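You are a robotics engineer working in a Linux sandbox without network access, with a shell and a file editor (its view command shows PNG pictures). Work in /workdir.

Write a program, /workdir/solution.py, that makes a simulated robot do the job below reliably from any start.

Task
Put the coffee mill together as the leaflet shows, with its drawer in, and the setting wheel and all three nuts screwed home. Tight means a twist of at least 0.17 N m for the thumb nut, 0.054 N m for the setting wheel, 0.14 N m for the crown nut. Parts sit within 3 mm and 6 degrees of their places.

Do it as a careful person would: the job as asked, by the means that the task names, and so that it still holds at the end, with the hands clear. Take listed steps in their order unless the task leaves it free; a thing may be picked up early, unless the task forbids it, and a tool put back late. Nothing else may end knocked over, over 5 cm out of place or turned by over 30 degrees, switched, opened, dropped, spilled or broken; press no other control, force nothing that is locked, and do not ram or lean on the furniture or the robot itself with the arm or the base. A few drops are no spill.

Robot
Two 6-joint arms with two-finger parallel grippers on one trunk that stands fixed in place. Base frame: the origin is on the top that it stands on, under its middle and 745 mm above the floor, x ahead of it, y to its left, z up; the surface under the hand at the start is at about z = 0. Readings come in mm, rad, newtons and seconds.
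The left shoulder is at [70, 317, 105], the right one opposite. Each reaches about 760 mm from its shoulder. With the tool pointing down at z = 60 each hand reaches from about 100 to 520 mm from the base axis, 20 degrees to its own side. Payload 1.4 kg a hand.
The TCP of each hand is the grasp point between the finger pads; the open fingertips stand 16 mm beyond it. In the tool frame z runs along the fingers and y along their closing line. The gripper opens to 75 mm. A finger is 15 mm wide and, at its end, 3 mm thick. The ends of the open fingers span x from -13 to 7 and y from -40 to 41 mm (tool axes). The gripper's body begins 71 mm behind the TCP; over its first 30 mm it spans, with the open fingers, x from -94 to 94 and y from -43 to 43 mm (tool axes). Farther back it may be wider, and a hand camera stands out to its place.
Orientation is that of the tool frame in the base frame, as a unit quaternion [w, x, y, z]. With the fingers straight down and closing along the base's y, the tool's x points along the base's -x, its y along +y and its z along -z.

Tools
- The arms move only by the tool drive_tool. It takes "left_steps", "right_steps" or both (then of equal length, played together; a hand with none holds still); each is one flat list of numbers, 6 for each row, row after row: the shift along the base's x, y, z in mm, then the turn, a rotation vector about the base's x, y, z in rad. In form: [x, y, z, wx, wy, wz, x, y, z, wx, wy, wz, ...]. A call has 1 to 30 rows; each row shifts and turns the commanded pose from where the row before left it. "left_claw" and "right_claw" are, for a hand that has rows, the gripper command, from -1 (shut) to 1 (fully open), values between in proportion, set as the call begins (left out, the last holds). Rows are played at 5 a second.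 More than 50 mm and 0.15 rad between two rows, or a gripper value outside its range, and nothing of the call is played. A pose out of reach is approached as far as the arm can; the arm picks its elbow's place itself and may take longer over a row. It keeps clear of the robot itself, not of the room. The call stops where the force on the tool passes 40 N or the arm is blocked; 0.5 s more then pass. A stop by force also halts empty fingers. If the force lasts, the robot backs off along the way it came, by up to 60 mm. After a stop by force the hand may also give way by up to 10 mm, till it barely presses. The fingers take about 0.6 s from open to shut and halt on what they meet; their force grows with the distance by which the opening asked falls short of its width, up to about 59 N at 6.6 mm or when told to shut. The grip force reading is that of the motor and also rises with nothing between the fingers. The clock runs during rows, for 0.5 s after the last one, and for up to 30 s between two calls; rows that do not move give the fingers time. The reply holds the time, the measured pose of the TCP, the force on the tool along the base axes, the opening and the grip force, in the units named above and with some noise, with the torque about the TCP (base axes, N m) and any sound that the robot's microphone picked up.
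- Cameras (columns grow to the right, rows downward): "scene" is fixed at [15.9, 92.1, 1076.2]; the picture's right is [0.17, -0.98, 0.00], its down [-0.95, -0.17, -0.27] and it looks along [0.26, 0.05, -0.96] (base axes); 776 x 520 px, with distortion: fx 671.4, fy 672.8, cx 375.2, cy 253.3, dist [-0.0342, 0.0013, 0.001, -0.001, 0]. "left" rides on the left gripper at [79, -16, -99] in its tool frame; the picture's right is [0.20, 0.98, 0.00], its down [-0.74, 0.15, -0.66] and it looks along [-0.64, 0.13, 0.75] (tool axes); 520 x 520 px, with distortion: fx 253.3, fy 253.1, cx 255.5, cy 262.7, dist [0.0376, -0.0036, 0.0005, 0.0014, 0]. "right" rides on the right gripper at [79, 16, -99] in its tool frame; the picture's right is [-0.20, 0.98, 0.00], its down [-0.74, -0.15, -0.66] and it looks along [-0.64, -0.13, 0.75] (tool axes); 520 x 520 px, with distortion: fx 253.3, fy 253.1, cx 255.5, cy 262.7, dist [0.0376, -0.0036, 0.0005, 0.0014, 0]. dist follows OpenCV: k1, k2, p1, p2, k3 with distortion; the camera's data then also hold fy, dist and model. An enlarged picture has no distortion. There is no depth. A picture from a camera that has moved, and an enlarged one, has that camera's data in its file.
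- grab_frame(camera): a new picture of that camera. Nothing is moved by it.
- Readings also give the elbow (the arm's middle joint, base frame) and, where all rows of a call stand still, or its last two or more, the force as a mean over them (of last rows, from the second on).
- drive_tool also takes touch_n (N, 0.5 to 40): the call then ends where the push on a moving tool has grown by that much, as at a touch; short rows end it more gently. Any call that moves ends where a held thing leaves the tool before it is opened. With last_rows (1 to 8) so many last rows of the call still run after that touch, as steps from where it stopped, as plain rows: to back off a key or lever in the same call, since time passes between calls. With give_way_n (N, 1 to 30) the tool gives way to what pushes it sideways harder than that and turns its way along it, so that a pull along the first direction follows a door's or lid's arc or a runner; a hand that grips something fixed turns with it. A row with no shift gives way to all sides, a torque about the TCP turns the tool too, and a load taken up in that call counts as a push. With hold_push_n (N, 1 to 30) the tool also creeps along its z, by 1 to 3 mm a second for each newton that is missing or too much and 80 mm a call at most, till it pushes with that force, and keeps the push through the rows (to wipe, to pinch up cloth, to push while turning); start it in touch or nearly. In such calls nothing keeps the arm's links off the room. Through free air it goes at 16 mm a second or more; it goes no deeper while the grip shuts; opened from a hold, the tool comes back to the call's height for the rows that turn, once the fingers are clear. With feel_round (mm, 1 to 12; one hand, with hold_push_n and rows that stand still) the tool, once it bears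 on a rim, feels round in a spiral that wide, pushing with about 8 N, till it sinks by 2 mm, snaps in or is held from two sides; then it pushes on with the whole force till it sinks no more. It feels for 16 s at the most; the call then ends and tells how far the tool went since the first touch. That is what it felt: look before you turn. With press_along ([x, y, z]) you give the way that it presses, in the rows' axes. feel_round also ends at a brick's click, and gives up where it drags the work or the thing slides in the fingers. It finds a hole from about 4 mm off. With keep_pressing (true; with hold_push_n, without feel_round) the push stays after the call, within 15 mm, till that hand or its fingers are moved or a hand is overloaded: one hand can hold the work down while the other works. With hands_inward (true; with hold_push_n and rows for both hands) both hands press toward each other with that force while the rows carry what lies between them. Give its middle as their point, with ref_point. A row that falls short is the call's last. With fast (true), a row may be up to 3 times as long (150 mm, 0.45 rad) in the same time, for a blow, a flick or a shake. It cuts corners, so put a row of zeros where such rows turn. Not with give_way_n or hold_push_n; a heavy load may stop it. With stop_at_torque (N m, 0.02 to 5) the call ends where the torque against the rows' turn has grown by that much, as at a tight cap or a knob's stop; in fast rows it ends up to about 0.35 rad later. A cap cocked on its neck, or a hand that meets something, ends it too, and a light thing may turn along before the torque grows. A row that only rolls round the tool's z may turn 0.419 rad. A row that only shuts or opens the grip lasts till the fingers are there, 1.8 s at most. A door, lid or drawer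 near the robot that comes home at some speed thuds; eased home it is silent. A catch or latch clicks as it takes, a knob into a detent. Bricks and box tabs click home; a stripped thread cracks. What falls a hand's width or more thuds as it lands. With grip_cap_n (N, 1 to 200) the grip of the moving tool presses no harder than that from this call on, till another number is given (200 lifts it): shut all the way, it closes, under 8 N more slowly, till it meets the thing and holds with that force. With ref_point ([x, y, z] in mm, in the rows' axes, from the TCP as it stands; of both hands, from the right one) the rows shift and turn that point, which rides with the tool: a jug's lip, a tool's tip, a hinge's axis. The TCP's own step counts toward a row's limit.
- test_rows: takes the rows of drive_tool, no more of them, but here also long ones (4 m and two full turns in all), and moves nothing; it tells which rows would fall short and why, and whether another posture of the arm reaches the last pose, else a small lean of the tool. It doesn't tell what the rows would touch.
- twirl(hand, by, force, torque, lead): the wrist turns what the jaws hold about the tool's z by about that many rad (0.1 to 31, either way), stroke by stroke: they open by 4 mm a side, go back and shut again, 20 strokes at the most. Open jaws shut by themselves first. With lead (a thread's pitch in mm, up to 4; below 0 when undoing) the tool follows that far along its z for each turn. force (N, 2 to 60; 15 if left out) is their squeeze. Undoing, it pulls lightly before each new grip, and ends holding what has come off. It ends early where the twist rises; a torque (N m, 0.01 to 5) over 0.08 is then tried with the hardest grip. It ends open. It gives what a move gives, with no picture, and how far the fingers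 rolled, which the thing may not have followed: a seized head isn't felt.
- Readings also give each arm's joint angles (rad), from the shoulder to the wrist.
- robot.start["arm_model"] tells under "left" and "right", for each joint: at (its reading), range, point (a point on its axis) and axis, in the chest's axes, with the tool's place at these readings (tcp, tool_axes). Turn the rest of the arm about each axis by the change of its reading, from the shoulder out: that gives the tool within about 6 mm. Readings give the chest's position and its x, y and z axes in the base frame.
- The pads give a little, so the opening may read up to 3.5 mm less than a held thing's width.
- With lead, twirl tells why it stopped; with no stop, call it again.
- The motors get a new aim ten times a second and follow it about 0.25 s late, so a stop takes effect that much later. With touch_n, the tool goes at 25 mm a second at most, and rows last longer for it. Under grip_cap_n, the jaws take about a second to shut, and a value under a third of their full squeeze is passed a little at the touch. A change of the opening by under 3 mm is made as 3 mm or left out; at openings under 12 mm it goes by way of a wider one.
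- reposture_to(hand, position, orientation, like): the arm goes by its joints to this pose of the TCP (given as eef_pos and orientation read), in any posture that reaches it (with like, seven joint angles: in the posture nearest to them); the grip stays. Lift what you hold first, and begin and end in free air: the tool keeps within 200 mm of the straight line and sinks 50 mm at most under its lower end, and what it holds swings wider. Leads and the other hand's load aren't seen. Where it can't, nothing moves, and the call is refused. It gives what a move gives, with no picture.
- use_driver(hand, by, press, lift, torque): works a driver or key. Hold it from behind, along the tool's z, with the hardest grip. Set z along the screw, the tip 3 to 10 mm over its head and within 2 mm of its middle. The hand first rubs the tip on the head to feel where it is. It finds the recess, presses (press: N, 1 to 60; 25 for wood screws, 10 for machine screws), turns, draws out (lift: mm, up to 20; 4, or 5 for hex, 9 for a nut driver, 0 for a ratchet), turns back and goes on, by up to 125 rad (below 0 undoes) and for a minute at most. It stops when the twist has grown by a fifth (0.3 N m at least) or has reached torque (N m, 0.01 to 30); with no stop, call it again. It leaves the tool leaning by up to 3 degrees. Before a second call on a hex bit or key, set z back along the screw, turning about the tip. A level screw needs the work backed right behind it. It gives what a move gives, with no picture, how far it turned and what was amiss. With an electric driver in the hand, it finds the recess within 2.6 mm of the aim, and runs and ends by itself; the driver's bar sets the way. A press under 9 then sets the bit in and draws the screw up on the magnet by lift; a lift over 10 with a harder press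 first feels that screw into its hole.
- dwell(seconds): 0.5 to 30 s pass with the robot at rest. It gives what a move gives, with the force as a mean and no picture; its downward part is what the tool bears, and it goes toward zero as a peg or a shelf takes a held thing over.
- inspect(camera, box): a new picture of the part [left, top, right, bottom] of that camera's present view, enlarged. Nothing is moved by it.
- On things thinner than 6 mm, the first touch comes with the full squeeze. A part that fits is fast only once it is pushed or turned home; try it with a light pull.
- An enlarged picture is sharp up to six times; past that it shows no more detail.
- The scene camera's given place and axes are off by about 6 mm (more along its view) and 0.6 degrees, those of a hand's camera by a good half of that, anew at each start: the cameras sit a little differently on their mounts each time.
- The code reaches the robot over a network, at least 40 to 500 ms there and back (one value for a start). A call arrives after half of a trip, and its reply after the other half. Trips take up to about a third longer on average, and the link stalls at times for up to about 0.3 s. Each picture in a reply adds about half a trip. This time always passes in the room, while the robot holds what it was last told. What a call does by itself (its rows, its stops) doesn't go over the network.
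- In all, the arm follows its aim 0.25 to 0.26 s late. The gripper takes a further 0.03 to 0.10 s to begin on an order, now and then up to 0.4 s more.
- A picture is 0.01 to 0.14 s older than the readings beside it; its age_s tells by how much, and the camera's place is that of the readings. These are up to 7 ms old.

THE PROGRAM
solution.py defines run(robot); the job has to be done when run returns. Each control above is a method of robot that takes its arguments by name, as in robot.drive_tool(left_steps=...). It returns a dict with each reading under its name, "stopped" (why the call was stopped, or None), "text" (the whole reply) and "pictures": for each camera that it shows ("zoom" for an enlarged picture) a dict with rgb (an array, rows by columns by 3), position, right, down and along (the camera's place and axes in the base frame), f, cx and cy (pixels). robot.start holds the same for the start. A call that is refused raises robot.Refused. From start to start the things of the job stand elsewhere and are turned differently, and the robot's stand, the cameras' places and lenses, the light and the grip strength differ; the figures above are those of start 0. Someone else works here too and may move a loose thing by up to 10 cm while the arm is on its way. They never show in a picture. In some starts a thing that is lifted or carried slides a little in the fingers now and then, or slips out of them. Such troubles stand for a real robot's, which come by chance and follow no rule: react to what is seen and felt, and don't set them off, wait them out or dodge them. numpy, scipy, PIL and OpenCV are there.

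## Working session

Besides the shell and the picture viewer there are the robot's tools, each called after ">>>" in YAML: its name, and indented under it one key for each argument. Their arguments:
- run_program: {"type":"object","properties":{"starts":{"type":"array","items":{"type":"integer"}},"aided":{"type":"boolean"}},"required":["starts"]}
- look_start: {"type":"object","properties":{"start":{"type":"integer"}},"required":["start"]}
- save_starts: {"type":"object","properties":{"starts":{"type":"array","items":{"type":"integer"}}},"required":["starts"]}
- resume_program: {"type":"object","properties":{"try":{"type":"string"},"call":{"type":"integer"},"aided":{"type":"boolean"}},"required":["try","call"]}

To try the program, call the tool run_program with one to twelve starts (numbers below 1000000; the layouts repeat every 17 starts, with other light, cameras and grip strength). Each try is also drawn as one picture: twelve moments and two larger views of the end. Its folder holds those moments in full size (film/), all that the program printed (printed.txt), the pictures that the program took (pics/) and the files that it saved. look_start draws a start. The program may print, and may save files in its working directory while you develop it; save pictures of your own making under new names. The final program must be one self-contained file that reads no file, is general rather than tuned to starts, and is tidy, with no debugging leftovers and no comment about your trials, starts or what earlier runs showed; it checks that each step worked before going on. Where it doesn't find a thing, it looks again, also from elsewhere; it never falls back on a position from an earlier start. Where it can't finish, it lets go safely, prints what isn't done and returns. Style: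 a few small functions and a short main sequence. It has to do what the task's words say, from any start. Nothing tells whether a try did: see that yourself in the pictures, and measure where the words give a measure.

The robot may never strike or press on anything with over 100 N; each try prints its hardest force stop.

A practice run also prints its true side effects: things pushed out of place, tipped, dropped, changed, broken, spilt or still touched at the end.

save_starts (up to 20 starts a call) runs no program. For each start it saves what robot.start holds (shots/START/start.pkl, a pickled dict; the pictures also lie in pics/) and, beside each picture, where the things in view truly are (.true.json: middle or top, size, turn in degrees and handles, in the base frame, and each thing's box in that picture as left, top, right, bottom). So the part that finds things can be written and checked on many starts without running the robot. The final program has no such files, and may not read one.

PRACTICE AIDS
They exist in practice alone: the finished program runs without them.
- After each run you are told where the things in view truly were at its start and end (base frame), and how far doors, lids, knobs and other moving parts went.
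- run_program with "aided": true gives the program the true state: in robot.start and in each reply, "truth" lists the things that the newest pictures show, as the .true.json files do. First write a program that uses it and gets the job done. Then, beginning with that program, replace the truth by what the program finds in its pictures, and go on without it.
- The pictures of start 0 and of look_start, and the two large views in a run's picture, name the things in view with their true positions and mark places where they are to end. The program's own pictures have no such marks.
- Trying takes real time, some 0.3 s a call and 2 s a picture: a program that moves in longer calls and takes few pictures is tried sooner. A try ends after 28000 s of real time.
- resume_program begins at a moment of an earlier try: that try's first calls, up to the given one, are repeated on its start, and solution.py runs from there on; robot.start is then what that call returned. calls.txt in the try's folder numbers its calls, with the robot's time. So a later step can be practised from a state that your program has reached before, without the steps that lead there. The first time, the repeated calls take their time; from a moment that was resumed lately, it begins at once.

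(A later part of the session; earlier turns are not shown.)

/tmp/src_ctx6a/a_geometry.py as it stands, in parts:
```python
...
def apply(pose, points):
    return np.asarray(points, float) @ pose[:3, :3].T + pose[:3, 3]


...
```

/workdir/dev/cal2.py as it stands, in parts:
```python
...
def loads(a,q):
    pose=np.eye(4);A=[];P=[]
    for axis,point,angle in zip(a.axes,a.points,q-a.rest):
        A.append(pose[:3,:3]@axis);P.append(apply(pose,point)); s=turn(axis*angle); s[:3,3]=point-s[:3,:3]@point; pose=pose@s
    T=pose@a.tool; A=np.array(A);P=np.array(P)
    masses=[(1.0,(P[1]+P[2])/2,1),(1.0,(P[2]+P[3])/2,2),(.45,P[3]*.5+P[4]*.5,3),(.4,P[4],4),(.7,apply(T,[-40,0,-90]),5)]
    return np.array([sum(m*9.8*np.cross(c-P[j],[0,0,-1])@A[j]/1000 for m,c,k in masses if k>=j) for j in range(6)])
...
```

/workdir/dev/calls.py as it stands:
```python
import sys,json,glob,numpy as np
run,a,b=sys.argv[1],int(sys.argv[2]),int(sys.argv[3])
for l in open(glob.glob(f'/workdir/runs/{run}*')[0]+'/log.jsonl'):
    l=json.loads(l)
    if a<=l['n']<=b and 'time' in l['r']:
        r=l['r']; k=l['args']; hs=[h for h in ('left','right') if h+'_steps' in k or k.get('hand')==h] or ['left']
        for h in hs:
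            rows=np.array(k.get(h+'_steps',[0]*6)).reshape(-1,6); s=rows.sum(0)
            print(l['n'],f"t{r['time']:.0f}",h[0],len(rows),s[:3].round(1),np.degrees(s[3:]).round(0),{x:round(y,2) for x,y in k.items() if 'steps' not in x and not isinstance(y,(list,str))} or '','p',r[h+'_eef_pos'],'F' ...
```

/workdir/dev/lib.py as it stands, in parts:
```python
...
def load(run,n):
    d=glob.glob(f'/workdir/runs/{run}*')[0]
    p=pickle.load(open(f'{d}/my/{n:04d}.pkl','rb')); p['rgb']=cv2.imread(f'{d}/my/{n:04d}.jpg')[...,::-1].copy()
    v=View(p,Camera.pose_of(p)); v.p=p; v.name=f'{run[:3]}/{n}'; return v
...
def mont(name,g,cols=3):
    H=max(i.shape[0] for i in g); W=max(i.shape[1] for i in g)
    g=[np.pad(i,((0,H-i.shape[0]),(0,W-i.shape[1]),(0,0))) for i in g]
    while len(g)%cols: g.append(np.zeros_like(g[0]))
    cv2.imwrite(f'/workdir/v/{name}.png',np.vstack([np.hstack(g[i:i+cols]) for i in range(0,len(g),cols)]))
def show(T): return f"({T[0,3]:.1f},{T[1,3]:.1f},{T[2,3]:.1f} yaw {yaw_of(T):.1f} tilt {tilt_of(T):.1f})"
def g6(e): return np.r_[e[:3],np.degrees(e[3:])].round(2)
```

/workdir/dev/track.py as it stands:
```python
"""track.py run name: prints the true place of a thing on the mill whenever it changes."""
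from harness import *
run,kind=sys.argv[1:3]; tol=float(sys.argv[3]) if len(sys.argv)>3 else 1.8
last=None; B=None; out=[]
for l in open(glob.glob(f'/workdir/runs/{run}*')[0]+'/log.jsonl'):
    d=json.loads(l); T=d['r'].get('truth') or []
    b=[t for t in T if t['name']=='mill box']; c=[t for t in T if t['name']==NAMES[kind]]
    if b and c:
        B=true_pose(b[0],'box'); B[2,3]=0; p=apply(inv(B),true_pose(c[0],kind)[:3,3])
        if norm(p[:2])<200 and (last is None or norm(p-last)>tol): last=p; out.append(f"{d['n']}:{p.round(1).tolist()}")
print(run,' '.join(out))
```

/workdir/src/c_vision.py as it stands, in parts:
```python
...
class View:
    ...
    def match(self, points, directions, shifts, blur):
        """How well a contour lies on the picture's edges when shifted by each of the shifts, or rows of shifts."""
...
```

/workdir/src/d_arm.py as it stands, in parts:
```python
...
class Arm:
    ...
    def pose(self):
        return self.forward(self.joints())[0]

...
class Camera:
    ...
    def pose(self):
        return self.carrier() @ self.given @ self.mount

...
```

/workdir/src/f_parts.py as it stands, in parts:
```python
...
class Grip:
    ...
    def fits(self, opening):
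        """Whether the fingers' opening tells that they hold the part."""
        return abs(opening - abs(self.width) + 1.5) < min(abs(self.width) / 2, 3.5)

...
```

```bash
cd /workdir && python dev/calls.py 046_start133 155 170 | cut -c1-190; python dev/calls.py 046_start125 285 294 | cut -c1-190;  python dev/calls.py 046_start119 169 180 | cut -c1-190
```

```text
155 t298 r 30 [-104.2 -394.6  -14.7] [ -12.    9. -130.] {'right_claw': 1.0} p [274.3, -415.8, 182.2] F [-0.1, -0.5, 1.4] T [-0.01, 0.0, 0.0] w 75.0 0.0 
156 t300 r 2 [-0.5 -1.  -0.4] [ 0. -2.  1.] {'right_claw': 1.0} p [274.6, -416.6, 179.0] F [1.5, 0.2, 1.1] T [-0.02, 0.04, 0.03] w 75.0 0.0 
157 t303 l 13 [90.2  1.1 88.1] [-6. 20. -1.] {'left_claw': -0.73} p [352.5, 114.7, 165.8] F [1.2, -0.5, 0.4] T [0.0, 0.03, 0.06] w 9.4 0.0 
159 t306 l 8 [ -3.4   4.  -96.1] [ 5.  8. -0.]  p [349.2, 118.6, 76.1] F [0.2, 0.1, 1.4] T [0.01, 0.01, -0.01] w 9.4 0.1 
160 t312 l 1 [0. 0. 0.] [0. 0. 0.] {'left_claw': -0.04} p [348.7, 119.3, 73.8] F [-0.3, -1.1, 1.7] T [0.11, 0.0, 0.03] w 30.3 0.0 
161 t315 l 8 [-107.2   26.6    0.4] [ 1. -0. 10.]  p [274.4, 136.4, 74.9] F [5.4, -1.1, 0.5] T [0.01, -0.12, -0.11] w 31.5 0.2 
162 t316 l 2 [-22.5   6.7   2. ] [2. 5. 1.]  p [247.4, 139.7, 77.5] F [2.1, -0.9, 2.4] T [-0.03, -0.09, -0.05] w 36.1 0.0 
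163 t317 l 1 [-4.1  4.4 -1.6] [ 1.  1. -0.]  p [244.4, 141.1, 77.8] F [5.5, -2.0, 6.3] T [0.06, -0.09, -0.08] w 36.1 0.1 
164 t318 l 1 [-2.   3.4 -1.9] [ 1.  1. -0.]  p [244.4, 141.4, 77.7] F [5.3, -2.8, 8.0] T [0.07, -0.11, -0.05] w 36.1 0.0 
165 t320 l 2 [ 31.5 -18.9   5. ] [-5. -8.  1.]  p [246.9, 140.3, 77.7] F [-1.7, 1.2, -0.5] T [-0.03, -0.01, 0.03] w 36.1 0.1 
166 t321 l 1 [0. 0. 0.] [0. 0. 0.] {'left_claw': -0.73} p [246.7, 139.7, 77.7] F [-0.1, -0.6, -0.6] T [-0.04, -0.03, 0.01] w 10.1 0.2 
167 t323 l 5 [ 1.8 -0.4 99.3] [-2. -2.  0.]  p [245.7, 141.3, 170.4] F [0.1, -0.2, -0.9] T [0.0, -0.01, -0.06] w 10.1 0.0 
169 t329 l 20 [-46.6 252.  -93.4] [  1.  -9. -13.] {'left_claw': 1.0} p [198.5, 394.2, 82.8] F [-0.5, 0.3, 1.5] T [-0.02, 0.01, 0.02] w 75.0 0.2 
286 t396 l 10 [   8.2    0.8 -101.2] [ 4.  9. -1.]  p [477.3, 83.8, 64.0] F [3.6, -2.0, 1.8] T [0.01, 0.03, -0.02] w 10.5 0.1 
287 t403 l 1 [0. 0. 0.] [0. 0. 0.] {'left_claw': -0.04} p [477.1, 82.0, 63.9] F [0.3, 0.1, 0.4] T [0.01, 0.0, -0.01] w 26.0 0.1 
288 t406 l 16 [-253.1    3.9    1.4] [-0.  0. -1.]  p [233.6, 86.4, 67.9] F [3.6, -2.4, -3.4] T [-0.04, -0.23, -0.01] w 27.3 0.1 
289 t407 l 1 [-6.7 -0.3 -1.6] [-0.  2. -0.]  p [232.4, 86.6, 67.8] F [4.4, -2.6, -0.2] T [0.36, -0.06, -0.08] w 27.3 0.0 
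290 t408 l 1 [-5.9 -0.4 -1.4] [-0.  2.  0.]  p [228.9, 87.3, 67.7] F [2.1, -0.4, -1.7] T [0.22, -0.44, -0.14] w 27.3 0.1 
291 t409 l 1 [-3.4 -0.9 -1.3] [-0.  1.  0.]  p [227.2, 87.4, 67.5] F [1.4, 0.5, -2.6] T [0.26, -0.41, -0.11] w 27.3 0.1 
292 t410 l 1 [19.2  3.1  6.5] [ 1. -6. -0.]  p [229.4, 88.5, 67.8] F [-0.1, -0.8, -4.9] T [-0.11, -0.03, -0.03] w 27.3 0.2 
293 t411 l 1 [0. 0. 0.] [0. 0. 0.] {'left_claw': -0.73} p [227.4, 90.1, 69.5] F [0.6, -0.4, -1.5] T [0.0, -0.03, -0.03] w 9.4 0.1 
294 t412 l 5 [  1.6   0.3 100. ] [ 0. -0. -0.]  p [229.7, 89.9, 174.6] F [-2.1, 1.7, -1.2] T [-0.08, -0.03, 0.06] w 9.4 0.1 
170 t322 l 8 [  0.    3.9 -94.7] [ 3.  6. -0.]  p [339.4, 88.1, 80.4] F [1.6, -1.1, 0.3] T [0.03, 0.02, 0.02] w 9.1 0.1 
171 t323 l 1 [0. 0. 0.] [0. 0. 0.] {'left_claw': -0.04} p [339.3, 88.2, 79.6] F [-0.4, 0.0, 0.3] T [0.03, 0.02, -0.02] w 36.3 0.1 
172 t326 l 8 [-109.2   -1.6    1. ] [-0.  0. -0.]  p [234.6, 88.9, 72.3] F [1.9, -1.5, 0.0] T [0.05, -0.01, -0.05] w 36.3 0.2 
173 t327 l 1 [-3.2 -1.5  5.8] [-0.  0.  0.]  p [228.4, 88.4, 76.2] F [1.2, 0.7, -0.8] T [0.0, -0.02, 0.01] w 36.3 0.0 
174 t328 l 1 [ 1.1 -1.2  3.1] [-0. -0. -0.]  p [226.4, 87.3, 78.9] F [0.9, 1.1, -1.9] T [-0.01, 0.03, -0.05] w 36.3 0.1 
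175 t329 l 1 [ 2.6 -0.5  1.2] [-0. -1. -0.]  p [228.1, 86.7, 80.6] F [0.3, -0.1, -0.5] T [-0.01, 0.04, -0.03] w 36.3 0.1 
176 t330 l 1 [ -2.5   3.3 -10.1] [1. 1. 0.]  p [228.1, 86.8, 78.6] F [0.9, -1.8, 1.3] T [0.03, 0.02, -0.03] w 36.3 0.0 
177 t331 l 1 [0. 0. 0.] [0. 0. 0.] {'left_claw': -0.73} p [227.4, 87.2, 77.7] F [0.1, 0.5, -0.2] T [0.0, 0.0, -0.03] w 10.3 0.0 
178 t333 l 5 [  1.1   0.7 100. ] [-2. -2.  0.]  p [228.6, 87.3, 169.7] F [-0.8, 0.6, -1.4] T [-0.03, -0.06, 0.01] w 10.3 0.1 
```

```bash
cd /workdir && for s in 120 132 130 123 124 129; do echo == $s; grep -v "would meet" runs/046_start$s/out.txt | tail -n +4 | cut -c1-210 | head -22 | tail -n +$([ $s = 123 ] && echo 12 || echo 1); grep -c "would meet" runs/046_start$s/out.txt; done
```

```text
== 120
[56 t=131] cal [5 1 8 1 3 2 2 3 1 1 2 1 1 1 4 2 2 3 3 3 2 0 3 1] (405.9,-89.7,0.0 yaw -66.3 tilt 0.0) (3.2,-2.0,0.0 yaw -0.4 tilt 0.0)
[95 t=155] saved cal call 95
[95 t=155] == drawer cpu 12
[101 t=177]    MOVED mill box [395. -88.  69.] [350. -71.  69.] -105.0 0
[102 t=178]    MOVED mill box [350. -71.  69.] [333. -68.  69.] -106.0 0
[109 t=184]   box right (335.0,-75.0,0.0 yaw -120.0 tilt 0.0) (338.7,-74.0,-0.5 yaw -107.0 tilt 0.0)
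[122 t=207]   box right (335.0,-75.0,0.0 yaw -120.0 tilt 0.0) (337.3,-73.8,-0.6 yaw -116.4 tilt 0.0)
[136 t=222] TROUBLE the fingers missed the drawer ['slide_in', 'take', 'grasp'] [([296.0, 275.0, 29.0], -94.0, 0, [8.0, 49.0])]
[147 t=241] find box 143 [([327.0, -66.0, 69.0], -116.0, 0, [0.0, 138.0])]
[152 t=241] find drawer 148 [([296.0, 275.0, 29.0], -94.0, 0, [8.0, 49.0])]
[152 t=241] == drawer cpu 16
[166 t=261] TROUBLE the fingers missed the drawer ['slide_in', 'take', 'grasp'] [([296.0, 275.0, 29.0], -94.0, 0, [8.0, 49.0])]
[176 t=273] find box 172 [([327.0, -66.0, 69.0], -116.0, 0, [0.0, 138.0])]
[181 t=273] find drawer 177 [([296.0, 275.0, 29.0], -94.0, 0, [8.0, 49.0])]
[181 t=273] == drawer cpu 18
[195 t=293] TROUBLE the fingers missed the drawer ['slide_in', 'take', 'grasp'] [([296.0, 275.0, 29.0], -94.0, 0, [8.0, 49.0])]
[205 t=305] find box 201 [([327.0, -66.0, 69.0], -116.0, 0, [0.0, 138.0])]
[210 t=305] find drawer 206 [([296.0, 275.0, 29.0], -94.0, 0, [8.0, 49.0])]
[210 t=305] == drawer cpu 20
[224 t=325] TROUBLE the fingers missed the drawer ['slide_in', 'take', 'grasp'] [([296.0, 275.0, 29.0], -94.0, 0, [8.0, 49.0])]
43
== 132
[56 t=144] cal [ 1  1  9  1  2  1  2  1  2  0  1  2 25  1  8  1  3  1  2  3  1  1  1  1] (370.9,-70.7,0.0 yaw -80.9 tilt 0.0) (9.3,1.8,0.0 yaw -0.4 tilt 0.0)
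[94 t=173] saved cal call 94
[94 t=173] == drawer cpu 12
[100 t=200]    MOVED mill box [350. -71.  69.] [336. -78.  69.] -100.0 0
[108 t=207]   box right (335.0,-75.0,0.0 yaw -120.0 tilt 0.0) (346.1,-79.0,-0.4 yaw -102.6 tilt 0.0)
[121 t=233]   box right (335.0,-75.0,0.0 yaw -120.0 tilt 0.0) (340.2,-77.7,-0.3 yaw -119.3 tilt 0.0)
[135 t=249] TROUBLE the fingers missed the drawer ['slide_in', 'take', 'grasp'] [([282.0, 305.0, 29.0], -97.0, 0, [8.0, 49.0])]
[146 t=268] find box 142 [([321.0, -74.0, 69.0], -119.0, 0, [0.0, 138.0])]
[151 t=268] find drawer 147 [([282.0, 305.0, 29.0], -97.0, 0, [8.0, 49.0])]
[151 t=268] == drawer cpu 16
[152 t=279] TROUBLE the left hand was stopped: it fell short ['slide_in', 'take', 'grasp', 'move', 'travel'] [([282.0, 305.0, 29.0], -97.0, 0, [8.0, 49.0])]
[161 t=290] find box 157 [([321.0, -74.0, 69.0], -119.0, 0, [0.0, 138.0])]
[166 t=290] find drawer 162 [([282.0, 305.0, 29.0], -97.0, 0, [8.0, 49.0])]
[166 t=290] == drawer cpu 17
[167 t=300] TROUBLE the left hand was stopped: it fell short ['slide_in', 'take', 'grasp', 'move', 'travel'] [([282.0, 305.0, 29.0], -97.0, 0, [8.0, 49.0])]
[176 t=311] find box 172 [([321.0, -74.0, 69.0], -119.0, 0, [0.0, 138.0])]
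[181 t=311] find drawer 177 [([282.0, 305.0, 29.0], -97.0, 0, [8.0, 49.0])]
[181 t=311] == drawer cpu 19
[182 t=322] TROUBLE the left hand was stopped: it fell short ['slide_in', 'take', 'grasp', 'move', 'travel'] [([282.0, 305.0, 29.0], -97.0, 0, [8.0, 49.0])]
14
== 130
[57 t=127] cal [3 2 7 1 4 2 2 6 2 1 1 2 6 2 3 2 3 3 4 3 1 1 2 1] (337.3,-96.8,0.0 yaw -89.3 tilt 0.0) (8.9,2.5,0.0 yaw -0.5 tilt 0.0)
[96 t=148] saved cal call 96
[96 t=148] == drawer cpu 12
[105 t=160]   took left 3.4 r 228 spin 12 hold [ 0.  1. -3. -0.  0.  0.]
[124 t=190]   box right (335.0,-90.0,0.0 yaw -120.0 tilt 0.0) (334.1,-90.2,-0.6 yaw -102.6 tilt 0.0)
[138 t=212]   box right (335.0,-90.0,0.0 yaw -120.0 tilt 0.0) (333.6,-88.2,-0.3 yaw -113.8 tilt 0.0)
[151 t=233]   box right (335.0,-90.0,0.0 yaw -120.0 tilt 0.0) (334.7,-88.2,0.4 yaw -115.9 tilt 0.0)
[159 t=241]   took left 16.8 r 234 spin 1 hold [ 1. -2. -3. -0. -0.  1.]
[198 t=290]    MOVED mill box [316. -85.  69.] [340. -98.  69.] -117.0 0
[201 t=292]    MOVED mill box [341. -98.  69.] [ 383. -120.   69.] -116.0 0
[204 t=294]    MOVED mill box [ 383. -120.   69.] [ 398. -122.   69.] -116.0 0
[207 t=295]    MOVED mill box [ 398. -122.   69.] [ 406. -124.   69.] -115.0 0
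[210 t=297]    MOVED mill box [ 406. -124.   69.] [ 415. -129.   69.] -115.0 0
[218 t=299]   sits True [16.1  5.2  1.2  2.8  0.8  3.5] [([0.3, -150.0, 6.8], 0.0, 8)]
[218 t=299] TROUBLE the drawer doesn't sit right [] [([322.0, -88.0, 27.0], -114.0, 8, [-3.0, 56.0])]
[229 t=322] find box 225 [([417.0, -130.0, 69.0], -114.0, 0, [0.0, 138.0])]
[229 t=322] == drawer cpu 28
[233 t=332] TROUBLE the drawer isn't where it was ['take_again', 'grasp', 'sight'] [([322.0, -88.0, 27.0], -114.0, 8, [-3.0, 56.0])]
[243 t=346] find box 239 [([417.0, -130.0, 69.0], -114.0, 0, [0.0, 138.0])]
[248 t=346] find drawer 244 [([322.0, -88.0, 27.0], -114.0, 8, [-3.0, 56.0])]
[248 t=346] == drawer cpu 30
[252 t=360] TROUBLE the drawer isn't where it was ['slide_in', 'take', 'grasp', 'sight'] [([322.0, -88.0, 27.0], -114.0, 8, [-3.0, 56.0])]
0
== 123
[204 t=294]   took left 51.1 r 386 spin 27 hold [ 0. -0. -0. -0.  0. -0.]
[224 t=317]   sits True [ -0.6   0.1   0.    0.    0.  -90. ] [([-0.4, -0.3, 67.0], -90.0, 0)]
[224 t=317] == spindle cpu 30
[233 t=330]   took left 9.0 r 363 spin 2 hold [ 0. -1.  2.  1.  0. -1.]
[254 t=351]   sits True [ -0.    0.1   0.4   0.1  -0.3 -73.8] [([-0.4, -0.3, 69.5], -75.0, 0)]
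[254 t=351] == hopper cpu 35
[260 t=363] TROUBLE the fingers missed the hopper ['fetch', 'take', 'grasp'] [([427.0, -170.0, 24.0], -90.0, 0, [8.0, 40.0])]
[271 t=382] find box 267 [([250.0, 106.0, 69.0], -79.0, 0, [0.0, 138.0])]
[276 t=382] find hopper 272 [([427.0, -171.0, 24.0], -90.0, 0, [8.0, 40.0])]
[276 t=382] == hopper cpu 36
[285 t=401] TROUBLE the fingers missed the hopper ['fetch', 'take', 'grasp'] [([425.0, -170.0, 24.0], -91.0, 0, [8.0, 40.0])]
0
== 124
[57 t=124] cal [1 2 9 3 5 2 2 2 1 1 2 1 4 1 4 1 2 2 3 2 2 1 2 2] (322.3,192.5,0.0 yaw -96.5 tilt 0.0) (-9.8,-0.4,0.0 yaw -0.2 tilt 0.0)
[96 t=145] saved cal call 96
[96 t=145] == drawer cpu 12
[102 t=167]    MOVED mill box [322. 196.  69.] [335. 115.  69.] -90.0 0
[109 t=173]   box left (335.0,105.0,0.0 yaw -90.0 tilt 0.0) (335.0,109.3,-0.3 yaw -89.9 tilt 0.0)
[118 t=187]   took left 16.8 r 267 spin 54 hold [ 0. -1. -3.  0. -0. -0.]
[145 t=220]    MOVED mill box [342. 111.  69.] [350. 110.  69.] -90.0 0
[151 t=222]   sits True [ 0.7 -1.6  0.   0.   0.  -0.3] [([1.3, -61.1, 10.8], 0.0, 0)]
[151 t=222] == burr seat cpu 20
[158 t=245]    MOVED mill box [351. 111.  69.] [298. 105.  69.] -80.0 0
[159 t=246]    MOVED mill box [298. 105.  69.] [274. 105.  69.] -78.0 0
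[160 t=247]    MOVED mill box [274. 105.  69.] [261. 108.  69.] -77.0 0
[165 t=251]   box left (245.0,105.0,0.0 yaw -80.0 tilt 0.0) (257.9,107.1,-1.0 yaw -77.7 tilt 0.0)
[173 t=262]   took left 61.4 r 240 spin 21 hold [-0. -0.  0. -0. -0.  0.]
[174 t=265]    >> drive_tool stopped in row 7 (left hand): the held thing left the tool; the commanded pose is now the measured one stopped in row 7 (left hand): the held thing left the tool; the commanded pose
[174 t=265] TROUBLE the left hand was stopped: stopped in row 7 (left hand): the held thing left the tool; the commanded pose is now the measured one ['present', 'move', 'travel'] [([318.0, 336.0, 14.0], -9.0, 
[184 t=279] find box 180 [([260.0, 109.0, 69.0], -77.0, 0, [0.0, 138.0])]
[189 t=279] find burr seat 185 [([318.0, 336.0, 14.0], -9.0, 17, [0.0, 28.0])]
[191 t=285] [([318.0, 336.0, 14.0], -9.0, 17, [0.0, 28.0])]
0
== 129
[59 t=130] cal [2 3 7 2 3 2 2 3 2 1 1 2 4 2 4 2 3 1 2 3 2 1 1 2] (223.8,203.7,0.0 yaw -72.7 tilt 0.0) (-3.8,-2.7,0.0 yaw 0.1 tilt 0.0)
[98 t=149] saved cal call 98
[98 t=149] == drawer cpu 13
[104 t=173]    MOVED mill box [219. 205.  69.] [326. 100.  69.] -90.0 0
[111 t=179]   box left (335.0,90.0,0.0 yaw -90.0 tilt 0.0) (334.6,92.9,-0.3 yaw -90.3 tilt 0.0)
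[121 t=194]   took left 16.8 r 245 spin 78 hold [ 1. -1. -2.  0.  0.  0.]
[154 t=229]   sits True [ 0.8 -1.5  0.   0.   0.  -0.1] [([0.3, -61.1, 10.8], -1.0, 0)]
[154 t=229] == burr seat cpu 21
[160 t=251]    MOVED mill box [343.  96.  69.] [266.  89.  69.] -85.0 0
[161 t=252]    MOVED mill box [266.  89.  69.] [251.  92.  69.] -84.0 0
[168 t=257]   box left (230.0,90.0,0.0 yaw -90.0 tilt 0.0) (249.9,90.4,-0.9 yaw -83.2 tilt 0.0)
[181 t=278]   box left (230.0,90.0,0.0 yaw -90.0 tilt 0.0) (236.2,89.9,-0.8 yaw -89.3 tilt 0.0)
[189 t=290]   took left 61.4 r 157 spin 43 hold [-0. -1. -1.  0.  0.  0.]
[190 t=293]    >> drive_tool stopped in row 11 (left hand): the held thing left the tool; the commanded pose is now the measured one heard: thud|stopped in row 11 (left hand): the held thing left the tool; the 
[190 t=293] TROUBLE the left hand was stopped: stopped in row 11 (left hand): the held thing left the tool; the commanded pose is now the measured one ['present', 'move', 'travel'] [([255.0, 350.0, 16.0], -28.0
[200 t=306] find box 196 [([231.0, 94.0, 69.0], -90.0, 0, [0.0, 138.0])]
[205 t=306] find burr seat 201 [([255.0, 350.0, 16.0], -28.0, 11, [0.0, 33.0])]
[207 t=312] [([255.0, 350.0, 16.0], -28.0, 11, [0.0, 33.0])]
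0
```

```bash
cd /workdir/dev && python -c "
from harness import *
import re
r='046_start124'
D=pickle.load(open(f'/workdir/runs/{r}/data.pkl','rb')); print([d[0] for d in D])
L=[int(m[1]) for m in re.finditer(r'\[(\d+)\]   fit calibrate \[\d+\]  (board)',open(f'/workdir/runs/{r}/fits.txt').read())]; print(L)
g=[cv2.imread(f'/workdir/runs/{r}/my/{n:04d}.jpg') for n in L[2:6]+L[8:10]+[D[1][0][0],191]]
mont('out',[cv2.resize(i,(420,420)) for i in g],4)"
```

```text
[[59, 60, 61, 62, 63], [65, 66, 67, 68, 69], [70, 71, 72, 73, 74, 75], [78, 79, 80, 81, 82], [84, 85, 86, 87, 88], [89, 90, 91, 92, 93, 94, 95, 96]]
[21, 23, 25, 27, 29, 31, 45, 47, 49, 51, 53, 55]
```

View /workdir/v/out.png

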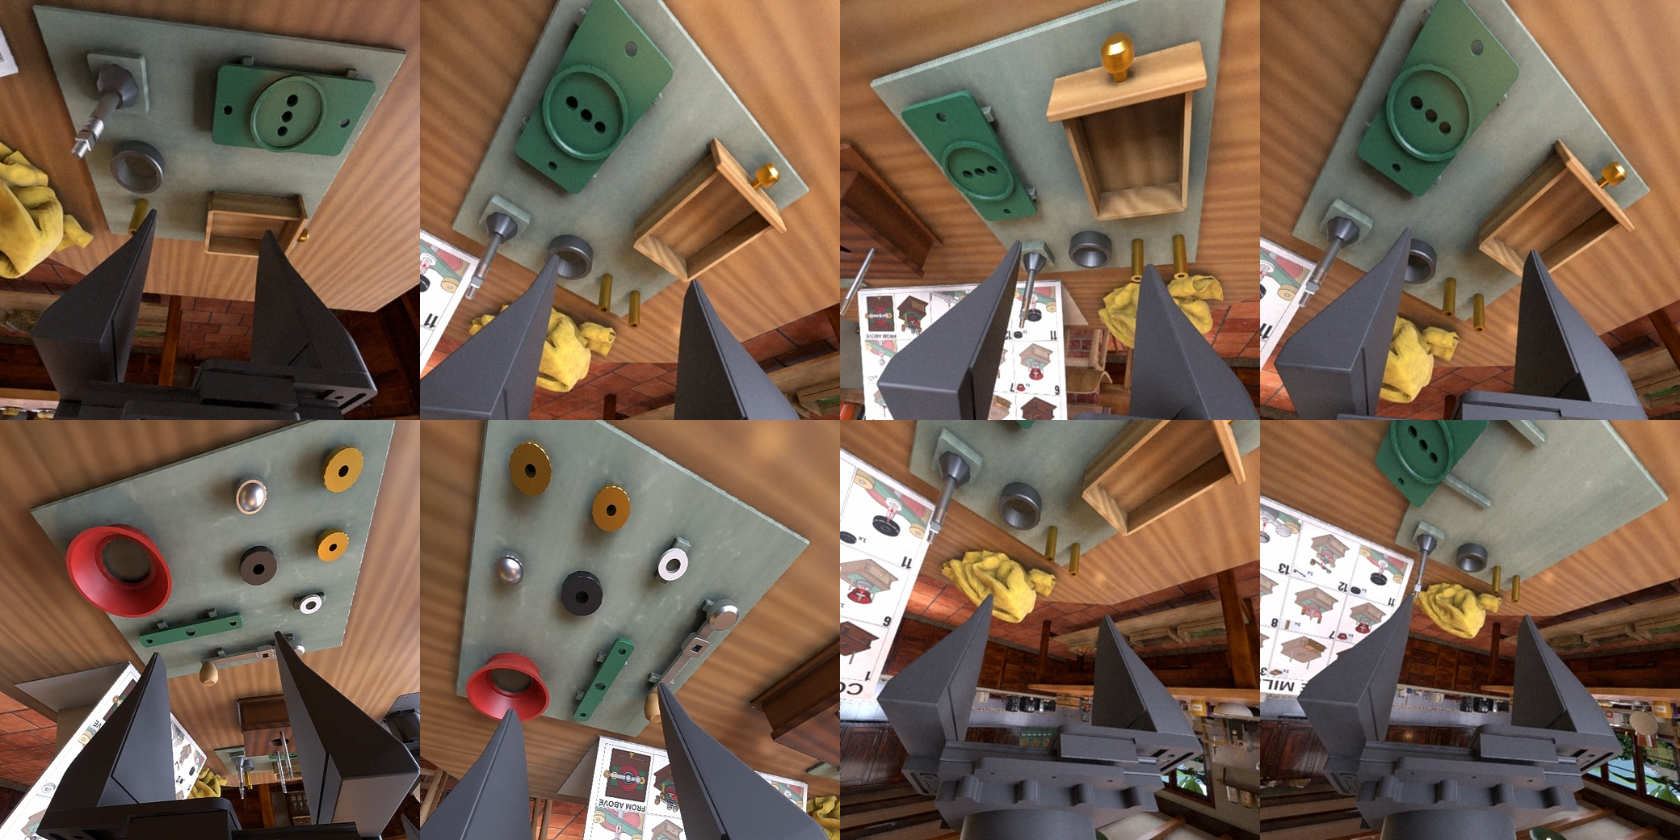

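```bash
cd /workdir && for s in 121 122 125 133; do echo == $s; grep -E "TROUBLE|MOVED|>>|find" runs/046_start$s/out.txt | grep -v "torque grew\|mill box\|find box" | cut -c1-230; done; python dev/calls.py 046_start123 255 261 | cut -c1-200; python dev/calls.py 046_start122 640 650 | cut -c1-200;  python dev/calls.py 046_start125 1132 1142 | cut -c1-200; python dev/calls.py 046_start125 1166 1170 | cut -c1-200
```

```text
== 121
[265 t=386] TROUBLE the burr seat doesn't go down ['put_down', 'lower'] [([256.0, 107.0, 142.0], -80.0, 1, [137.0, 147.0])]
== 122
[647 t=946] TROUBLE the fingers missed the thrust washer ['fetch', 'take', 'grasp'] [([279.0, -82.0, 18.0], -86.0, 0, [16.0, 20.0])]
[663 t=964] find thrust washer 659 [([280.0, -82.0, 18.0], -86.0, 0, [16.0, 20.0])]
[710 t=1034]    MOVED crown nut [ 312. -203.   17.] [ 397. -157.   17.] -95.0 0
[863 t=1263] TROUBLE the crown nut isn't where it was ['fetch', 'put_aside', 'take', 'grasp', 'sight'] [([397.0, -157.0, 17.0], -95.0, 0, [8.0, 25.0])]
[879 t=1283] find crown nut 875 [([397.0, -157.0, 17.0], -95.0, 0, [8.0, 25.0])]
== 125
[160 t=233] TROUBLE the drawer isn't on the mill [] [([333.0, 87.0, 27.0], -80.0, 7, [-2.0, 56.0])]
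[176 t=254] find drawer 172 [([333.0, 87.0, 27.0], -80.0, 7, [-2.0, 56.0])]
[180 t=266] TROUBLE the drawer isn't where it was ['slide_in', 'take', 'grasp', 'sight'] [([333.0, 87.0, 27.0], -80.0, 7, [-2.0, 56.0])]
[195 t=282] find drawer 191 [([333.0, 87.0, 27.0], -80.0, 7, [-2.0, 56.0])]
[199 t=294] TROUBLE the drawer isn't where it was ['slide_in', 'take', 'grasp', 'sight'] [([333.0, 87.0, 27.0], -80.0, 7, [-2.0, 56.0])]
[214 t=310] find drawer 210 [([333.0, 87.0, 27.0], -80.0, 7, [-2.0, 56.0])]
[509 t=672] TROUBLE the first pillar doesn't go down ['put_down', 'lower'] [([231.0, 140.0, 146.0], 173.0, 3, [120.0, 172.0]), ([427.0, 502.0, 33.0], -94.0, 0, [8.0, 59.0])]
[686 t=900] TROUBLE the bridge doesn't go down ['put_down', 'lower'] [([236.0, 73.0, 163.0], -91.0, 3, [156.0, 170.0])]
[839 t=1108] TROUBLE the bridge doesn't go down ['put_down', 'lower'] [([238.0, 59.0, 164.0], -91.0, 4, [156.0, 171.0])]
[1139 t=1597] TROUBLE the fingers missed the thrust washer ['fetch', 'take', 'grasp'] [([253.0, -107.0, 18.0], -87.0, 0, [16.0, 20.0])]
[1155 t=1615] find thrust washer 1151 [([253.0, -107.0, 18.0], -87.0, 0, [16.0, 20.0])]
[1164 t=1632]    >> drive_tool stopped in row 2 (left hand): the held thing left the tool; the commanded pose is now the measured one stopped in row 2 (left hand): the held thing left the tool; the commanded pose is now the measur
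[1165 t=1632] TROUBLE the thrust washer has slipped ['fetch', 'take', 'check_hold', '<genexpr>', 'held'] [([255.0, -108.0, 18.0], -81.0, 0, [16.0, 20.0])]
[1181 t=1648] find thrust washer 1177 [([255.0, -108.0, 18.0], -81.0, 0, [16.0, 20.0])]
[1421 t=1986] TROUBLE the crank doesn't go down ['put_down', 'lower'] [([235.0, 56.0, 179.0], -90.0, 0, [161.0, 197.0])]
[1501 t=2104] TROUBLE the crank doesn't go down ['put_down', 'lower'] [([232.0, 55.0, 180.0], -91.0, 0, [162.0, 198.0])]
[1577 t=2220] TROUBLE the crank doesn't go down ['put_down', 'lower'] [([234.0, 56.0, 180.0], -91.0, 0, [162.0, 199.0])]
[1663 t=2343] TROUBLE the crank doesn't go down ['put_down', 'lower'] [([234.0, 56.0, 180.0], -90.0, 0, [162.0, 199.0])]
== 133
[383 t=633]    >> drive_tool stopped in row 3 (left hand): the held thing left the tool; the commanded pose is now the measured one stopped in row 3 (left hand): the held thing left the tool; the commanded pose is now the measured
[383 t=633] TROUBLE the left hand was stopped: stopped in row 3 (left hand): the held thing left the tool; the commanded pose is now the measured one ['present', 'move', 'travel'] [([308.0, -78.0, 19.0], -8.0, 0, [16.0, 22.0])]
[399 t=651] find bridge 395 [([308.0, -78.0, 19.0], -8.0, 0, [16.0, 22.0])]
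255 t358 r 22 [ 263.9 -129.9 -123.1] [-29.  17. -82.] {'right_claw': -0.68} p [423.3, -172.5, 85.3] F [2.2, 1.0, 1.9] T [0.01, 0.03, -0.05] w 12.3 0.0 
257 t360 r 3 [ -1.7   2.1 -14.9] [-0.  1. -0.]  p [421.6, -169.9, 69.3] F [0.2, 0.8, 1.6] T [-0.04, 0.03, -0.01] w 12.3 0.0 
259 t362 r 6 [ -0.2  -0.  -34.5] [-0.  0. -0.]  p [422.4, -170.9, 35.6] F [0.8, -0.4, 1.5] T [-0.05, 0.02, 0.0] w 12.3 0.1 
260 t363 r 1 [0. 0. 0.] [0. 0. 0.] {'right_claw': 0.17} p [422.6, -170.4, 35.5] F [0.0, 1.2, 0.8] T [-0.03, 0.0, 0.04] w 44.2 0.1 
261 t364 l 2 [ 0.6  0.  40.1] [ 0. -0. -0.]  p [261.0, 108.3, 217.9] F [-2.6, 1.0, -2.8] T [-0.03, 0.0, 0.05] w 19.9 0.0 
640 t939 l 10 [  -8.1 -141.3  -92.2] [ 4.  3. 24.] {'left_claw': 0.01} p [264.3, -88.7, 81.5] F [1.0, -2.9, 0.8] T [0.06, 0.0, 0.05] w 37.7 0.0 
642 t941 l 3 [ 1.6 -0.9 -8.1] [-0. -0.  1.]  p [265.4, -89.1, 68.0] F [1.4, -3.1, 1.0] T [0.07, 0.04, 0.03] w 37.7 0.1 
643 t942 l 3 [ 0.4 -0.4  3.8] [-0.  0. -0.]  p [265.7, -89.6, 73.6] F [1.8, -3.5, 0.5] T [0.01, -0.01, 0.01] w 37.7 0.1 
645 t944 l 6 [ -0.5  -0.5 -34.6] [ 0.  0. -1.]  p [268.0, -91.5, 48.2] F [0.4, -1.4, 1.0] T [0.05, 0.03, -0.02] w 37.7 0.1 
646 t945 l 1 [-2.8  1.5 -9.2] [ 1.  0. -0.]  p [266.3, -90.3, 42.7] F [-0.1, -0.3, 0.7] T [0.01, 0.04, 0.0] w 37.7 0.0 
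647 t946 l 1 [0. 0. 0.] [0. 0. 0.] {'left_claw': -1.0} p [265.5, -89.4, 42.8] F [-1.0, 0.2, 1.9] T [0.04, 0.01, -0.01] w 0.0 43.5 
648 t947 l 1 [0. 0. 0.] [0. 0. 0.] {'left_claw': -0.68} p [265.5, -89.2, 42.4] F [-0.4, 1.0, 1.3] T [-0.02, 0.0, -0.01] w 12.0 0.1 
649 t948 l 2 [ 0.7  0.1 39.9] [ 0. -0.  0.]  p [265.0, -86.7, 68.6] F [-1.1, 0.7, -1.7] T [-0.05, -0.01, 0.01] w 12.0 0.1 
650 t949 r 2 [ 0.1  0.1 40. ] [-0. -0.  0.]  p [267.9, -416.5, 208.6] F [-3.4, 1.2, -4.5] T [-0.07, -0.04, 0.04] w 74.4 0.2 
1132 t1588 r 25 [  94.8 -289.    -9.3] [ -7.  23. -90.] {'right_claw': 1.0} p [261.3, -412.6, 169.7] F [1.5, -0.4, 0.4] T [0.01, 0.03, -0.03] w 75.0 0.1 
1133 t1592 l 16 [  22.1 -130.1  -92.5] [ 6.  3. 52.] {'left_claw': 0.01} p [251.0, -109.0, 79.5] F [2.0, -4.9, 0.4] T [0.04, 0.03, 0.02] w 37.8 0.0 
1135 t1593 l 3 [ 0.3  0.2 -6.3] [-1. -0. -0.]  p [250.2, -108.8, 71.5] F [0.5, -1.9, 0.1] T [0.03, 0.01, 0.01] w 37.8 0.1 
1137 t1596 l 6 [  0.4  -0.3 -33.7] [-0. -0.  0.]  p [252.1, -109.9, 43.0] F [0.4, -1.2, 0.5] T [0.01, 0.02, 0.04] w 37.8 0.0 
1138 t1596 l 1 [-1.5  0.8 -5.1] [ 1.  1. -0.]  p [250.8, -108.7, 41.4] F [-0.3, 1.7, 0.5] T [0.02, 0.01, 0.02] w 37.8 0.0 
1139 t1597 l 1 [0. 0. 0.] [0. 0. 0.] {'left_claw': -1.0} p [251.0, -108.5, 42.1] F [-0.1, 1.2, -1.2] T [0.01, -0.01, 0.02] w 0.0 45.8 
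1140 t1598 l 1 [0. 0. 0.] [0. 0. 0.] {'left_claw': -0.68} p [251.0, -108.6, 42.1] F [-0.4, 0.1, 0.1] T [0.04, 0.01, 0.0] w 12.0 0.1 
1141 t1599 l 2 [ 0.7  0.2 40. ] [ 0. -0.  0.]  p [250.8, -107.1, 74.5] F [-1.7, 3.1, -1.3] T [-0.06, -0.04, -0.05] w 12.0 0.0 
1142 t1600 r 2 [ 0.2  0.1 40. ] [-0.  0.  0.]  p [259.5, -411.6, 207.6] F [-1.1, 1.5, -1.9] T [0.02, -0.03, 0.01] w 75.0 0.2 
1166 t1634 l 1 [0. 0. 0.] [0. 0. 0.] {'left_claw': -0.68} p [251.2, -108.7, 62.7] F [0.1, 0.6, -0.4] T [-0.02, -0.04, 0.01] w 12.0 0.1 
1167 t1635 l 2 [ 0.7  0.1 40. ] [ 0. -0.  0.]  p [251.6, -108.1, 101.3] F [-0.9, 2.6, -1.8] T [-0.03, -0.02, 0.03] w 12.0 0.1 
1168 t1636 r 2 [ 0.5  0.3 40. ] [0. 0. 0.]  p [49.9, -523.7, 209.7] F [0.4, 1.2, -1.7] T [-0.02, 0.04, 0.0] w 75.0 0.1 
1169 t1642 l 30 [-11.7 649.   77.7] [  1.  -3. 113.] {'left_claw': 1.0} p [243.1, 542.8, 179.9] F [1.8, 1.5, 0.7] T [-0.02, -0.03, 0.0] w 74.5 0.0 
1170 t1646 l 13 [-197.6    3.7    0.8] [ 1.  0. 39.] {'left_claw': 1.0} p [42.9, 544.4, 181.2] F [0.2, 2.2, 2.5] T [-0.06, -0.02, 0.01] w 74.5 0.0 
```

```bash
cd /workdir && cat > dev/fits.py <<'E'
import sys,re,glob
run,a,b=sys.argv[1],int(sys.argv[2]),int(sys.argv[3]); pat=sys.argv[4] if len(sys.argv)>4 else ''
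for l in open(glob.glob(f'/workdir/runs/{run}*')[0]+'/fits.txt'):
    m=re.match(r'\[(\d+)\]',l)
    if m and a<=int(m[1])<=b and re.search(pat,l): print(re.sub(r' +',' ',l.rstrip())[:200])
E
python dev/fits.py 046_start123 255 300; python dev/fits.py 046_start122 640 672; python dev/fits.py 046_start125 1132 1190; cd dev; cat > t.py <<'E'
from harness import *
for s,tag,n,side in ((123,'spindle',260,1),(122,'second_thumb_nut',647,0),(125,'second_thumb_nut',1139,0),(125,'second_thumb_nut',1163,0)):
    w,_=pickle.load(open(f'/workdir/runs/046_start{s}/state_{tag}.pkl','rb'))
    w.link.readings=[json.loads(l) for l in open(f'/workdir/runs/046_start{s}/log.jsonl')][n-1]['r']
    a=w.arms[side]; print(s,show(a.pose()),'tip',apply(a.pose(),[1,0,12]),np.degrees(a.offsets),g6(gap(at(*a.foot),a.base)),g6(gap(np.eye(4),w.cameras[a].mount)))
E
python t.py
```

```text
[256] fit sight [256] hopper 0.79/577 (417.4,-171.2,8.2 yaw -89.0 tilt 0.2)[ 0.1 -0.2 0.2 -0.2 0.1 0.2]
[258] fit sight [258] hopper 0.79/720 (417.3,-171.2,7.6 yaw -89.0 tilt 0.3)[ 0.2 -0.2 -0.6 -0.3 0.1 -0. ]
[279] fit sight [279] hopper 0.74/618 (416.4,-170.6,7.5 yaw -90.3 tilt 0.3)[ 0.4 -0.2 -0.5 -0.3 0. -0.2]
[282] fit sight [282] hopper 0.79/722 (416.2,-170.4,7.7 yaw -90.3 tilt 0.4)[ 0. -0.3 0.2 -0.4 0.1 -0.1]
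[641] fit sight [641] washer 0.94/196 (271.0,-82.6,16.9 yaw -92.9 tilt 0.1)[-0.5 0.4 0.9 -0. -0. 0.6]
[644] fit sight [644] washer 0.95/262 (270.8,-83.0,17.4 yaw -93.5 tilt 0.1)[-0.2 0.3 0.5 -0.1 -0. -0.6]
[666] fit sight [666] washer 0.94/199 (280.0,-79.5,17.2 yaw -85.5 tilt 0.1)[-0.5 0.5 1.2 -0. -0. 0.5]
[669] fit sight [669] washer 0.94/259 (280.3,-79.8,17.2 yaw -85.3 tilt 0.1)[ 0.1 -0.1 0. -0.1 -0.1 0.2]
[1134] fit sight [1134] washer 0.83/197 (262.3,-104.7,17.0 yaw -88.1 tilt 0.1)[-0.9 0.6 1. -0. -0. -0.6]
[1136] fit sight [1136] washer 0.90/257 (262.3,-104.8,16.6 yaw -88.0 tilt 0.1)[ 0.3 -0.2 -0.4 -0.1 -0.1 0.2]
[1158] fit sight [1158] washer 0.88/191 (261.9,-105.9,16.6 yaw -87.0 tilt 0.1)[-0.1 0.1 0.6 -0. -0. 0. ]
[1160] fit sight [1160] washer 0.84/257 (261.8,-106.0,16.7 yaw -86.6 tilt 0.1)[ 0. 0. 0.1 -0.1 -0.1 0.3]
[1184] fit sight [1184] washer 0.90/190 (263.6,-107.1,17.0 yaw -80.8 tilt 0.1)[-0.4 0.4 1. -0. -0. 0.2]
[1186] fit sight [1186] washer 0.89/258 (263.6,-107.1,16.5 yaw -80.3 tilt 0.1)[ 0.3 -0.3 -0.5 -0.1 -0. 0.5]
123 (416.4,-172.3,29.6 yaw 14.3 tilt 164.9) tip [ 418.43 -171.73   17.76] [-0.15  0.41  0.63  0.7  -0.5   2.2 ] [ 1.47 -1.86 -4.53 -0.53 -0.89 -0.  ] [ 1.21 -1.21  3.77 -0.47 -0.45  0.67]
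122 (270.1,-80.4,37.9 yaw -65.0 tilt 164.7) tip [271.06 -82.41  26.1 ] [-0.85  0.85 -0.86  2.49 -0.78 -2.1 ] [ 3.66 -0.05 -4.95  0.04 -0.98  0.  ] [ 2.89  0.06 -0.49  0.18 -0.57 -0.06]
125 (261.0,-102.8,37.6 yaw -46.6 tilt 164.7) tip [ 262.59 -104.43   25.75] [-0.98  0.94 -0.77  1.61  0.22 -0.01] [ 5.03 -1.6  -3.69  0.05 -1.04  0.  ] [-2.69  0.85 -2.6   0.2  -0.4   0.28]
125 (261.2,-104.2,36.1 yaw -58.1 tilt 164.2) tip [ 262.42 -106.15   24.33] [-0.98  0.94 -0.77  1.61  0.22 -0.01] [ 5.03 -1.6  -3.69  0.05 -1.04  0.  ] [-2.69  0.85 -2.6   0.2  -0.4   0.28]
```

```bash
cd /workdir && sed -n 4,9p runs/046_start125/out.txt | cut -c1-200; python dev/fits.py 046_start125 118 150 "seen|check"; python dev/calls.py 046_start125 128 150 | cut -c1-170; python dev/fits.py 046_start130 158 204 "seen|check"; python dev/calls.py 046_start130 186 202 | cut -c1-170;  cd dev; python track.py 046_start125 drawer 1 | cut -c1-500; python track.py 046_start130 drawer 1 | cut -c1-700
```

```text
[57 t=126] cal [2 1 9 2 3 1 3 2 2 1 2 1 5 2 3 2 2 2 1 2 2 1 2 1] (389.3,186.6,0.0 yaw -95.1 tilt 0.0) (3.7,0.5,0.0 yaw 0.8 tilt 0.0)
[95 t=146] saved cal call 95
[95 t=146] == drawer cpu 12
[101 t=169]    MOVED mill box [377. 183.  69.] [327.  93.  69.] -91.0 0
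[108 t=175]   box left (335.0,90.0,0.0 yaw -90.0 tilt 0.0) (337.8,93.4,-0.2 yaw -89.3 tilt 0.0)
[116 t=188]   took left 16.6 r 277 spin 59 hold [ 1. -0.  0.  0.  0.  1.]
[123] seen (-4.58,-161.62,21.3) yaw 0.4 tilt 1.8
[130] seen (0.58,-168.62,11.9) yaw 0.3 tilt 0.9
[136] seen (-0.19,-168.73,12.3) yaw -0.7 tilt 0.6
[139] seen (2.52,-157.97,12.8) yaw -1.2 tilt 2.5
[142] seen (-0.69,-121.98,4.1) yaw -0.6 tilt 2.1
[145] seen (-6.39,-89.30,5.9) yaw -1.7 tilt 2.5
[148] seen (-6.34,-77.33,7.3) yaw -1.8 tilt 2.8
128 t214 l 3 [ 0.  -0.8  0.4] [-0. -0.  0.]  p [129.8, 85.6, 46.4] F [-0.4, 0.2, -1.7] T [-0.01, 0.04, 0.04] w 16.6 59.0 
131 t216 l 3 [-3.   1.   1.4] [-1.  1. -0.]  p [126.1, 87.3, 47.0] F [-0.2, -0.2, -2.3] T [0.02, 0.02, 0.02] w 16.6 59.4 
132 t217 l 3 [ 0.5 -0.5  0.6] [ 0. -0.  0.]  p [127.1, 85.2, 47.6] F [-0.8, -1.9, -0.6] T [0.04, 0.02, 0.07] w 16.6 59.8 
133 t218 l 3 [-0.2  0.7  0.1] [ 0.  0. -0.]  p [126.3, 87.0, 47.3] F [-1.2, 0.3, -2.0] T [0.0, 0.05, 0.04] w 16.6 59.3 
134 t219 l 3 [ 0.2 -0.2  0.2] [-0. -0. -0.]  p [126.6, 87.0, 47.7] F [-1.4, 1.2, -1.8] T [0.01, -0.01, 0.01] w 16.6 59.5 
137 t221 l 2 [20.3  0.2 -0.5] [ 0. -0. -0.]  p [141.8, 87.7, 47.8] F [-3.1, 1.4, -1.2] T [-0.03, -0.04, 0.07] w 16.6 59.0 
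140 t224 l 6 [45.7 -0.  -1.6] [ 0. -2.  0.]  p [181.3, 88.4, 43.4] F [-2.5, 0.3, -1.6] T [0.03, 0.06, 0.03] w 16.6 58.7 
143 t226 l 6 [46.7 -0.2  1.8] [-0. -2.  0.]  p [223.5, 89.6, 42.6] F [-4.1, 1.3, -1.3] T [0.01, 0.14, -0.02] w 16.6 59.1 
146 t228 l 2 [20.6 -1.2  2.6] [ 0. -1.  0.]  p [241.6, 88.9, 44.2] F [-3.5, 0.9, -1.6] T [-0.01, 0.14, -0.05] w 16.6 58.4 
149 t229 l 1 [ 7.5 -0.4  1. ] [-0. -1.  0.]  p [248.5, 88.6, 45.1] F [-5.1, 2.2, -2.7] T [-0.03, 0.08, 0.02] w 16.6 59.1 
[159] fit check_hold [159] drawer 0.80/356 (284.2,435.3,24.0 yaw -60.9 tilt 0.7)[-0.2 0.4 1. 0.4 0. -0.8]
[159] fit check_hold [159] drawer 0.81/355 (284.2,435.3,24.0 yaw -60.9 tilt 0.7)[-0.3 -0. 0.4 0.4 0. -0.8]
[166] seen (-9.67,-152.63,37.8) yaw 2.1 tilt 8.5
[175] seen (-0.52,-169.36,15.2) yaw -0.2 tilt 0.6
[181] seen (1.41,-166.59,16.3) yaw 0.8 tilt 1.4
[184] seen (1.76,-169.80,14.6) yaw 0.1 tilt 0.4
[194] seen (-3.78,-169.87,14.1) yaw 1.5 tilt 1.1
[197] seen (-1.56,-149.84,17.1) yaw 0.5 tilt 0.9
[200] seen (-0.16,-130.79,11.5) yaw 1.1 tilt 1.5
[203] seen (6.93,-83.88,10.5) yaw 1.6 tilt 0.8
186 t279 l 3 [ 0.4 -0.  -1.2] [ 0.  0. -0.]  p [144.8, 17.7, 30.2] F [0.0, -1.4, -0.2] T [0.08, 0.05, 0.01] w 16.5 50.1 
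187 t280 l 3 [-0.2  0.3  0.4] [-0.  0.  0.]  p [144.3, 16.2, 30.1] F [-0.6, -1.2, -0.6] T [0.09, 0.05, 0.02] w 16.5 50.0 
188 t282 l 3 [0.  0.9 0.4] [0. 0. 0.]  p [143.7, 18.9, 29.9] F [-0.8, 2.8, -2.0] T [0.03, 0.02, 0.03] w 16.5 49.7 
189 t283 l 3 [ 0.3 -0.2  0.5] [ 0. -0. -0.]  p [144.0, 19.4, 29.7] F [-1.3, 2.2, 0.2] T [0.08, 0.05, -0.01] w 16.5 49.8 
190 t284 l 3 [ 0.1 -0.4  0.5] [-0. -0. -0.]  p [145.4, 18.5, 29.2] F [-0.6, 2.9, -1.9] T [0.07, 0.01, 0.01] w 16.5 49.6 
191 t285 l 3 [-0.4 -0.   0.7] [-0.  0.  0.]  p [145.2, 16.7, 30.7] F [-1.2, -0.7, -0.2] T [0.09, 0.02, 0.05] w 16.5 50.2 
192 t286 l 3 [-0.4  0.7  0.1] [ 0.  0. -0.]  p [143.0, 20.2, 31.7] F [-1.1, 2.2, -0.6] T [0.05, 0.01, 0.02] w 16.5 50.3 
195 t288 l 2 [17.4 -8.9 -0.5] [-0.  0.  0.]  p [158.8, 10.9, 30.6] F [-2.5, 3.6, -1.5] T [0.04, -0.03, 0.06] w 16.5 50.1 
198 t290 l 6 [ 36.6 -17.4  -0.5] [-0. -0.  0.]  p [185.4, -0.1, 28.4] F [-3.9, 3.6, -2.3] T [0.05, 0.05, -0.02] w 16.5 50.3 
201 t292 l 6 [ 45.3 -24.2   0.7] [-2. -2.  1.]  p [226.8, -24.4, 27.8] F [-4.7, 3.7, -0.4] T [0.0, 0.06, 0.02] w 16.5 50.3 
046_start125 118:[-84.7, -76.1, 191.8] 119:[-5.0, -162.2, 41.8] 124:[-2.7, -180.1, 25.8] 125:[-2.7, -176.1, 28.8] 126:[-2.7, -174.1, 29.8] 127:[-2.7, -173.1, 30.8] 128:[-1.0, -173.2, 31.8] 131:[-2.7, -176.1, 31.8] 132:[-1.0, -175.2, 32.8] 133:[-2.0, -176.2, 31.8] 134:[-2.7, -176.1, 32.8] 137:[0.1, -169.2, 31.8] 140:[-0.9, -166.2, 25.8] 143:[-3.0, -165.2, 23.8] 146:[-4.0, -166.1, 24.8] 149:[-3.0, -165.1, 24.8] 154:[-3.0, -166.1, 25.8] 155:[5.2, -156.8, 6.8] 156:[8.5, -155.6, 6.8] 223:[11.7, -155.
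046_start130 161:[-51.0, -133.1, 135.8] 162:[-9.7, -155.0, 48.8] 167:[-1.9, -182.1, 10.8] 168:[0.3, -175.9, 17.8] 169:[1.1, -171.4, 22.8] 171:[1.5, -170.1, 25.8] 172:[-1.6, -170.5, 25.8] 173:[0.2, -169.6, 25.8] 176:[0.6, -172.8, 23.8] 177:[-1.6, -170.5, 24.8] 178:[-1.7, -172.7, 24.8] 179:[-0.8, -172.3, 22.8] 181:[0.1, -171.9, 23.8] 182:[-2.9, -176.3, 18.8] 185:[-5.7, -179.8, 18.8] 186:[-4.3, -178.0, 15.8] 187:[-2.9, -178.5, 15.8] 188:[-5.7, -179.8, 14.8] 190:[-5.2, -178.4, 13.8] 191:[-3.4, -177.6, 15.8] 192:[-6.1, -181.1, 16.8] 195:[-4.3, -163.7, 14.8] 198:[-2.7, -162.0, 11.8] 199:[-2.2, -162.9, 11.8] 204:[-3.4, -162.4, 11.8] 210:[-1.4, -161.5, 11.8] 211:[-4.0, -161.5, 12.8] 212:[-3.6, -162.
```

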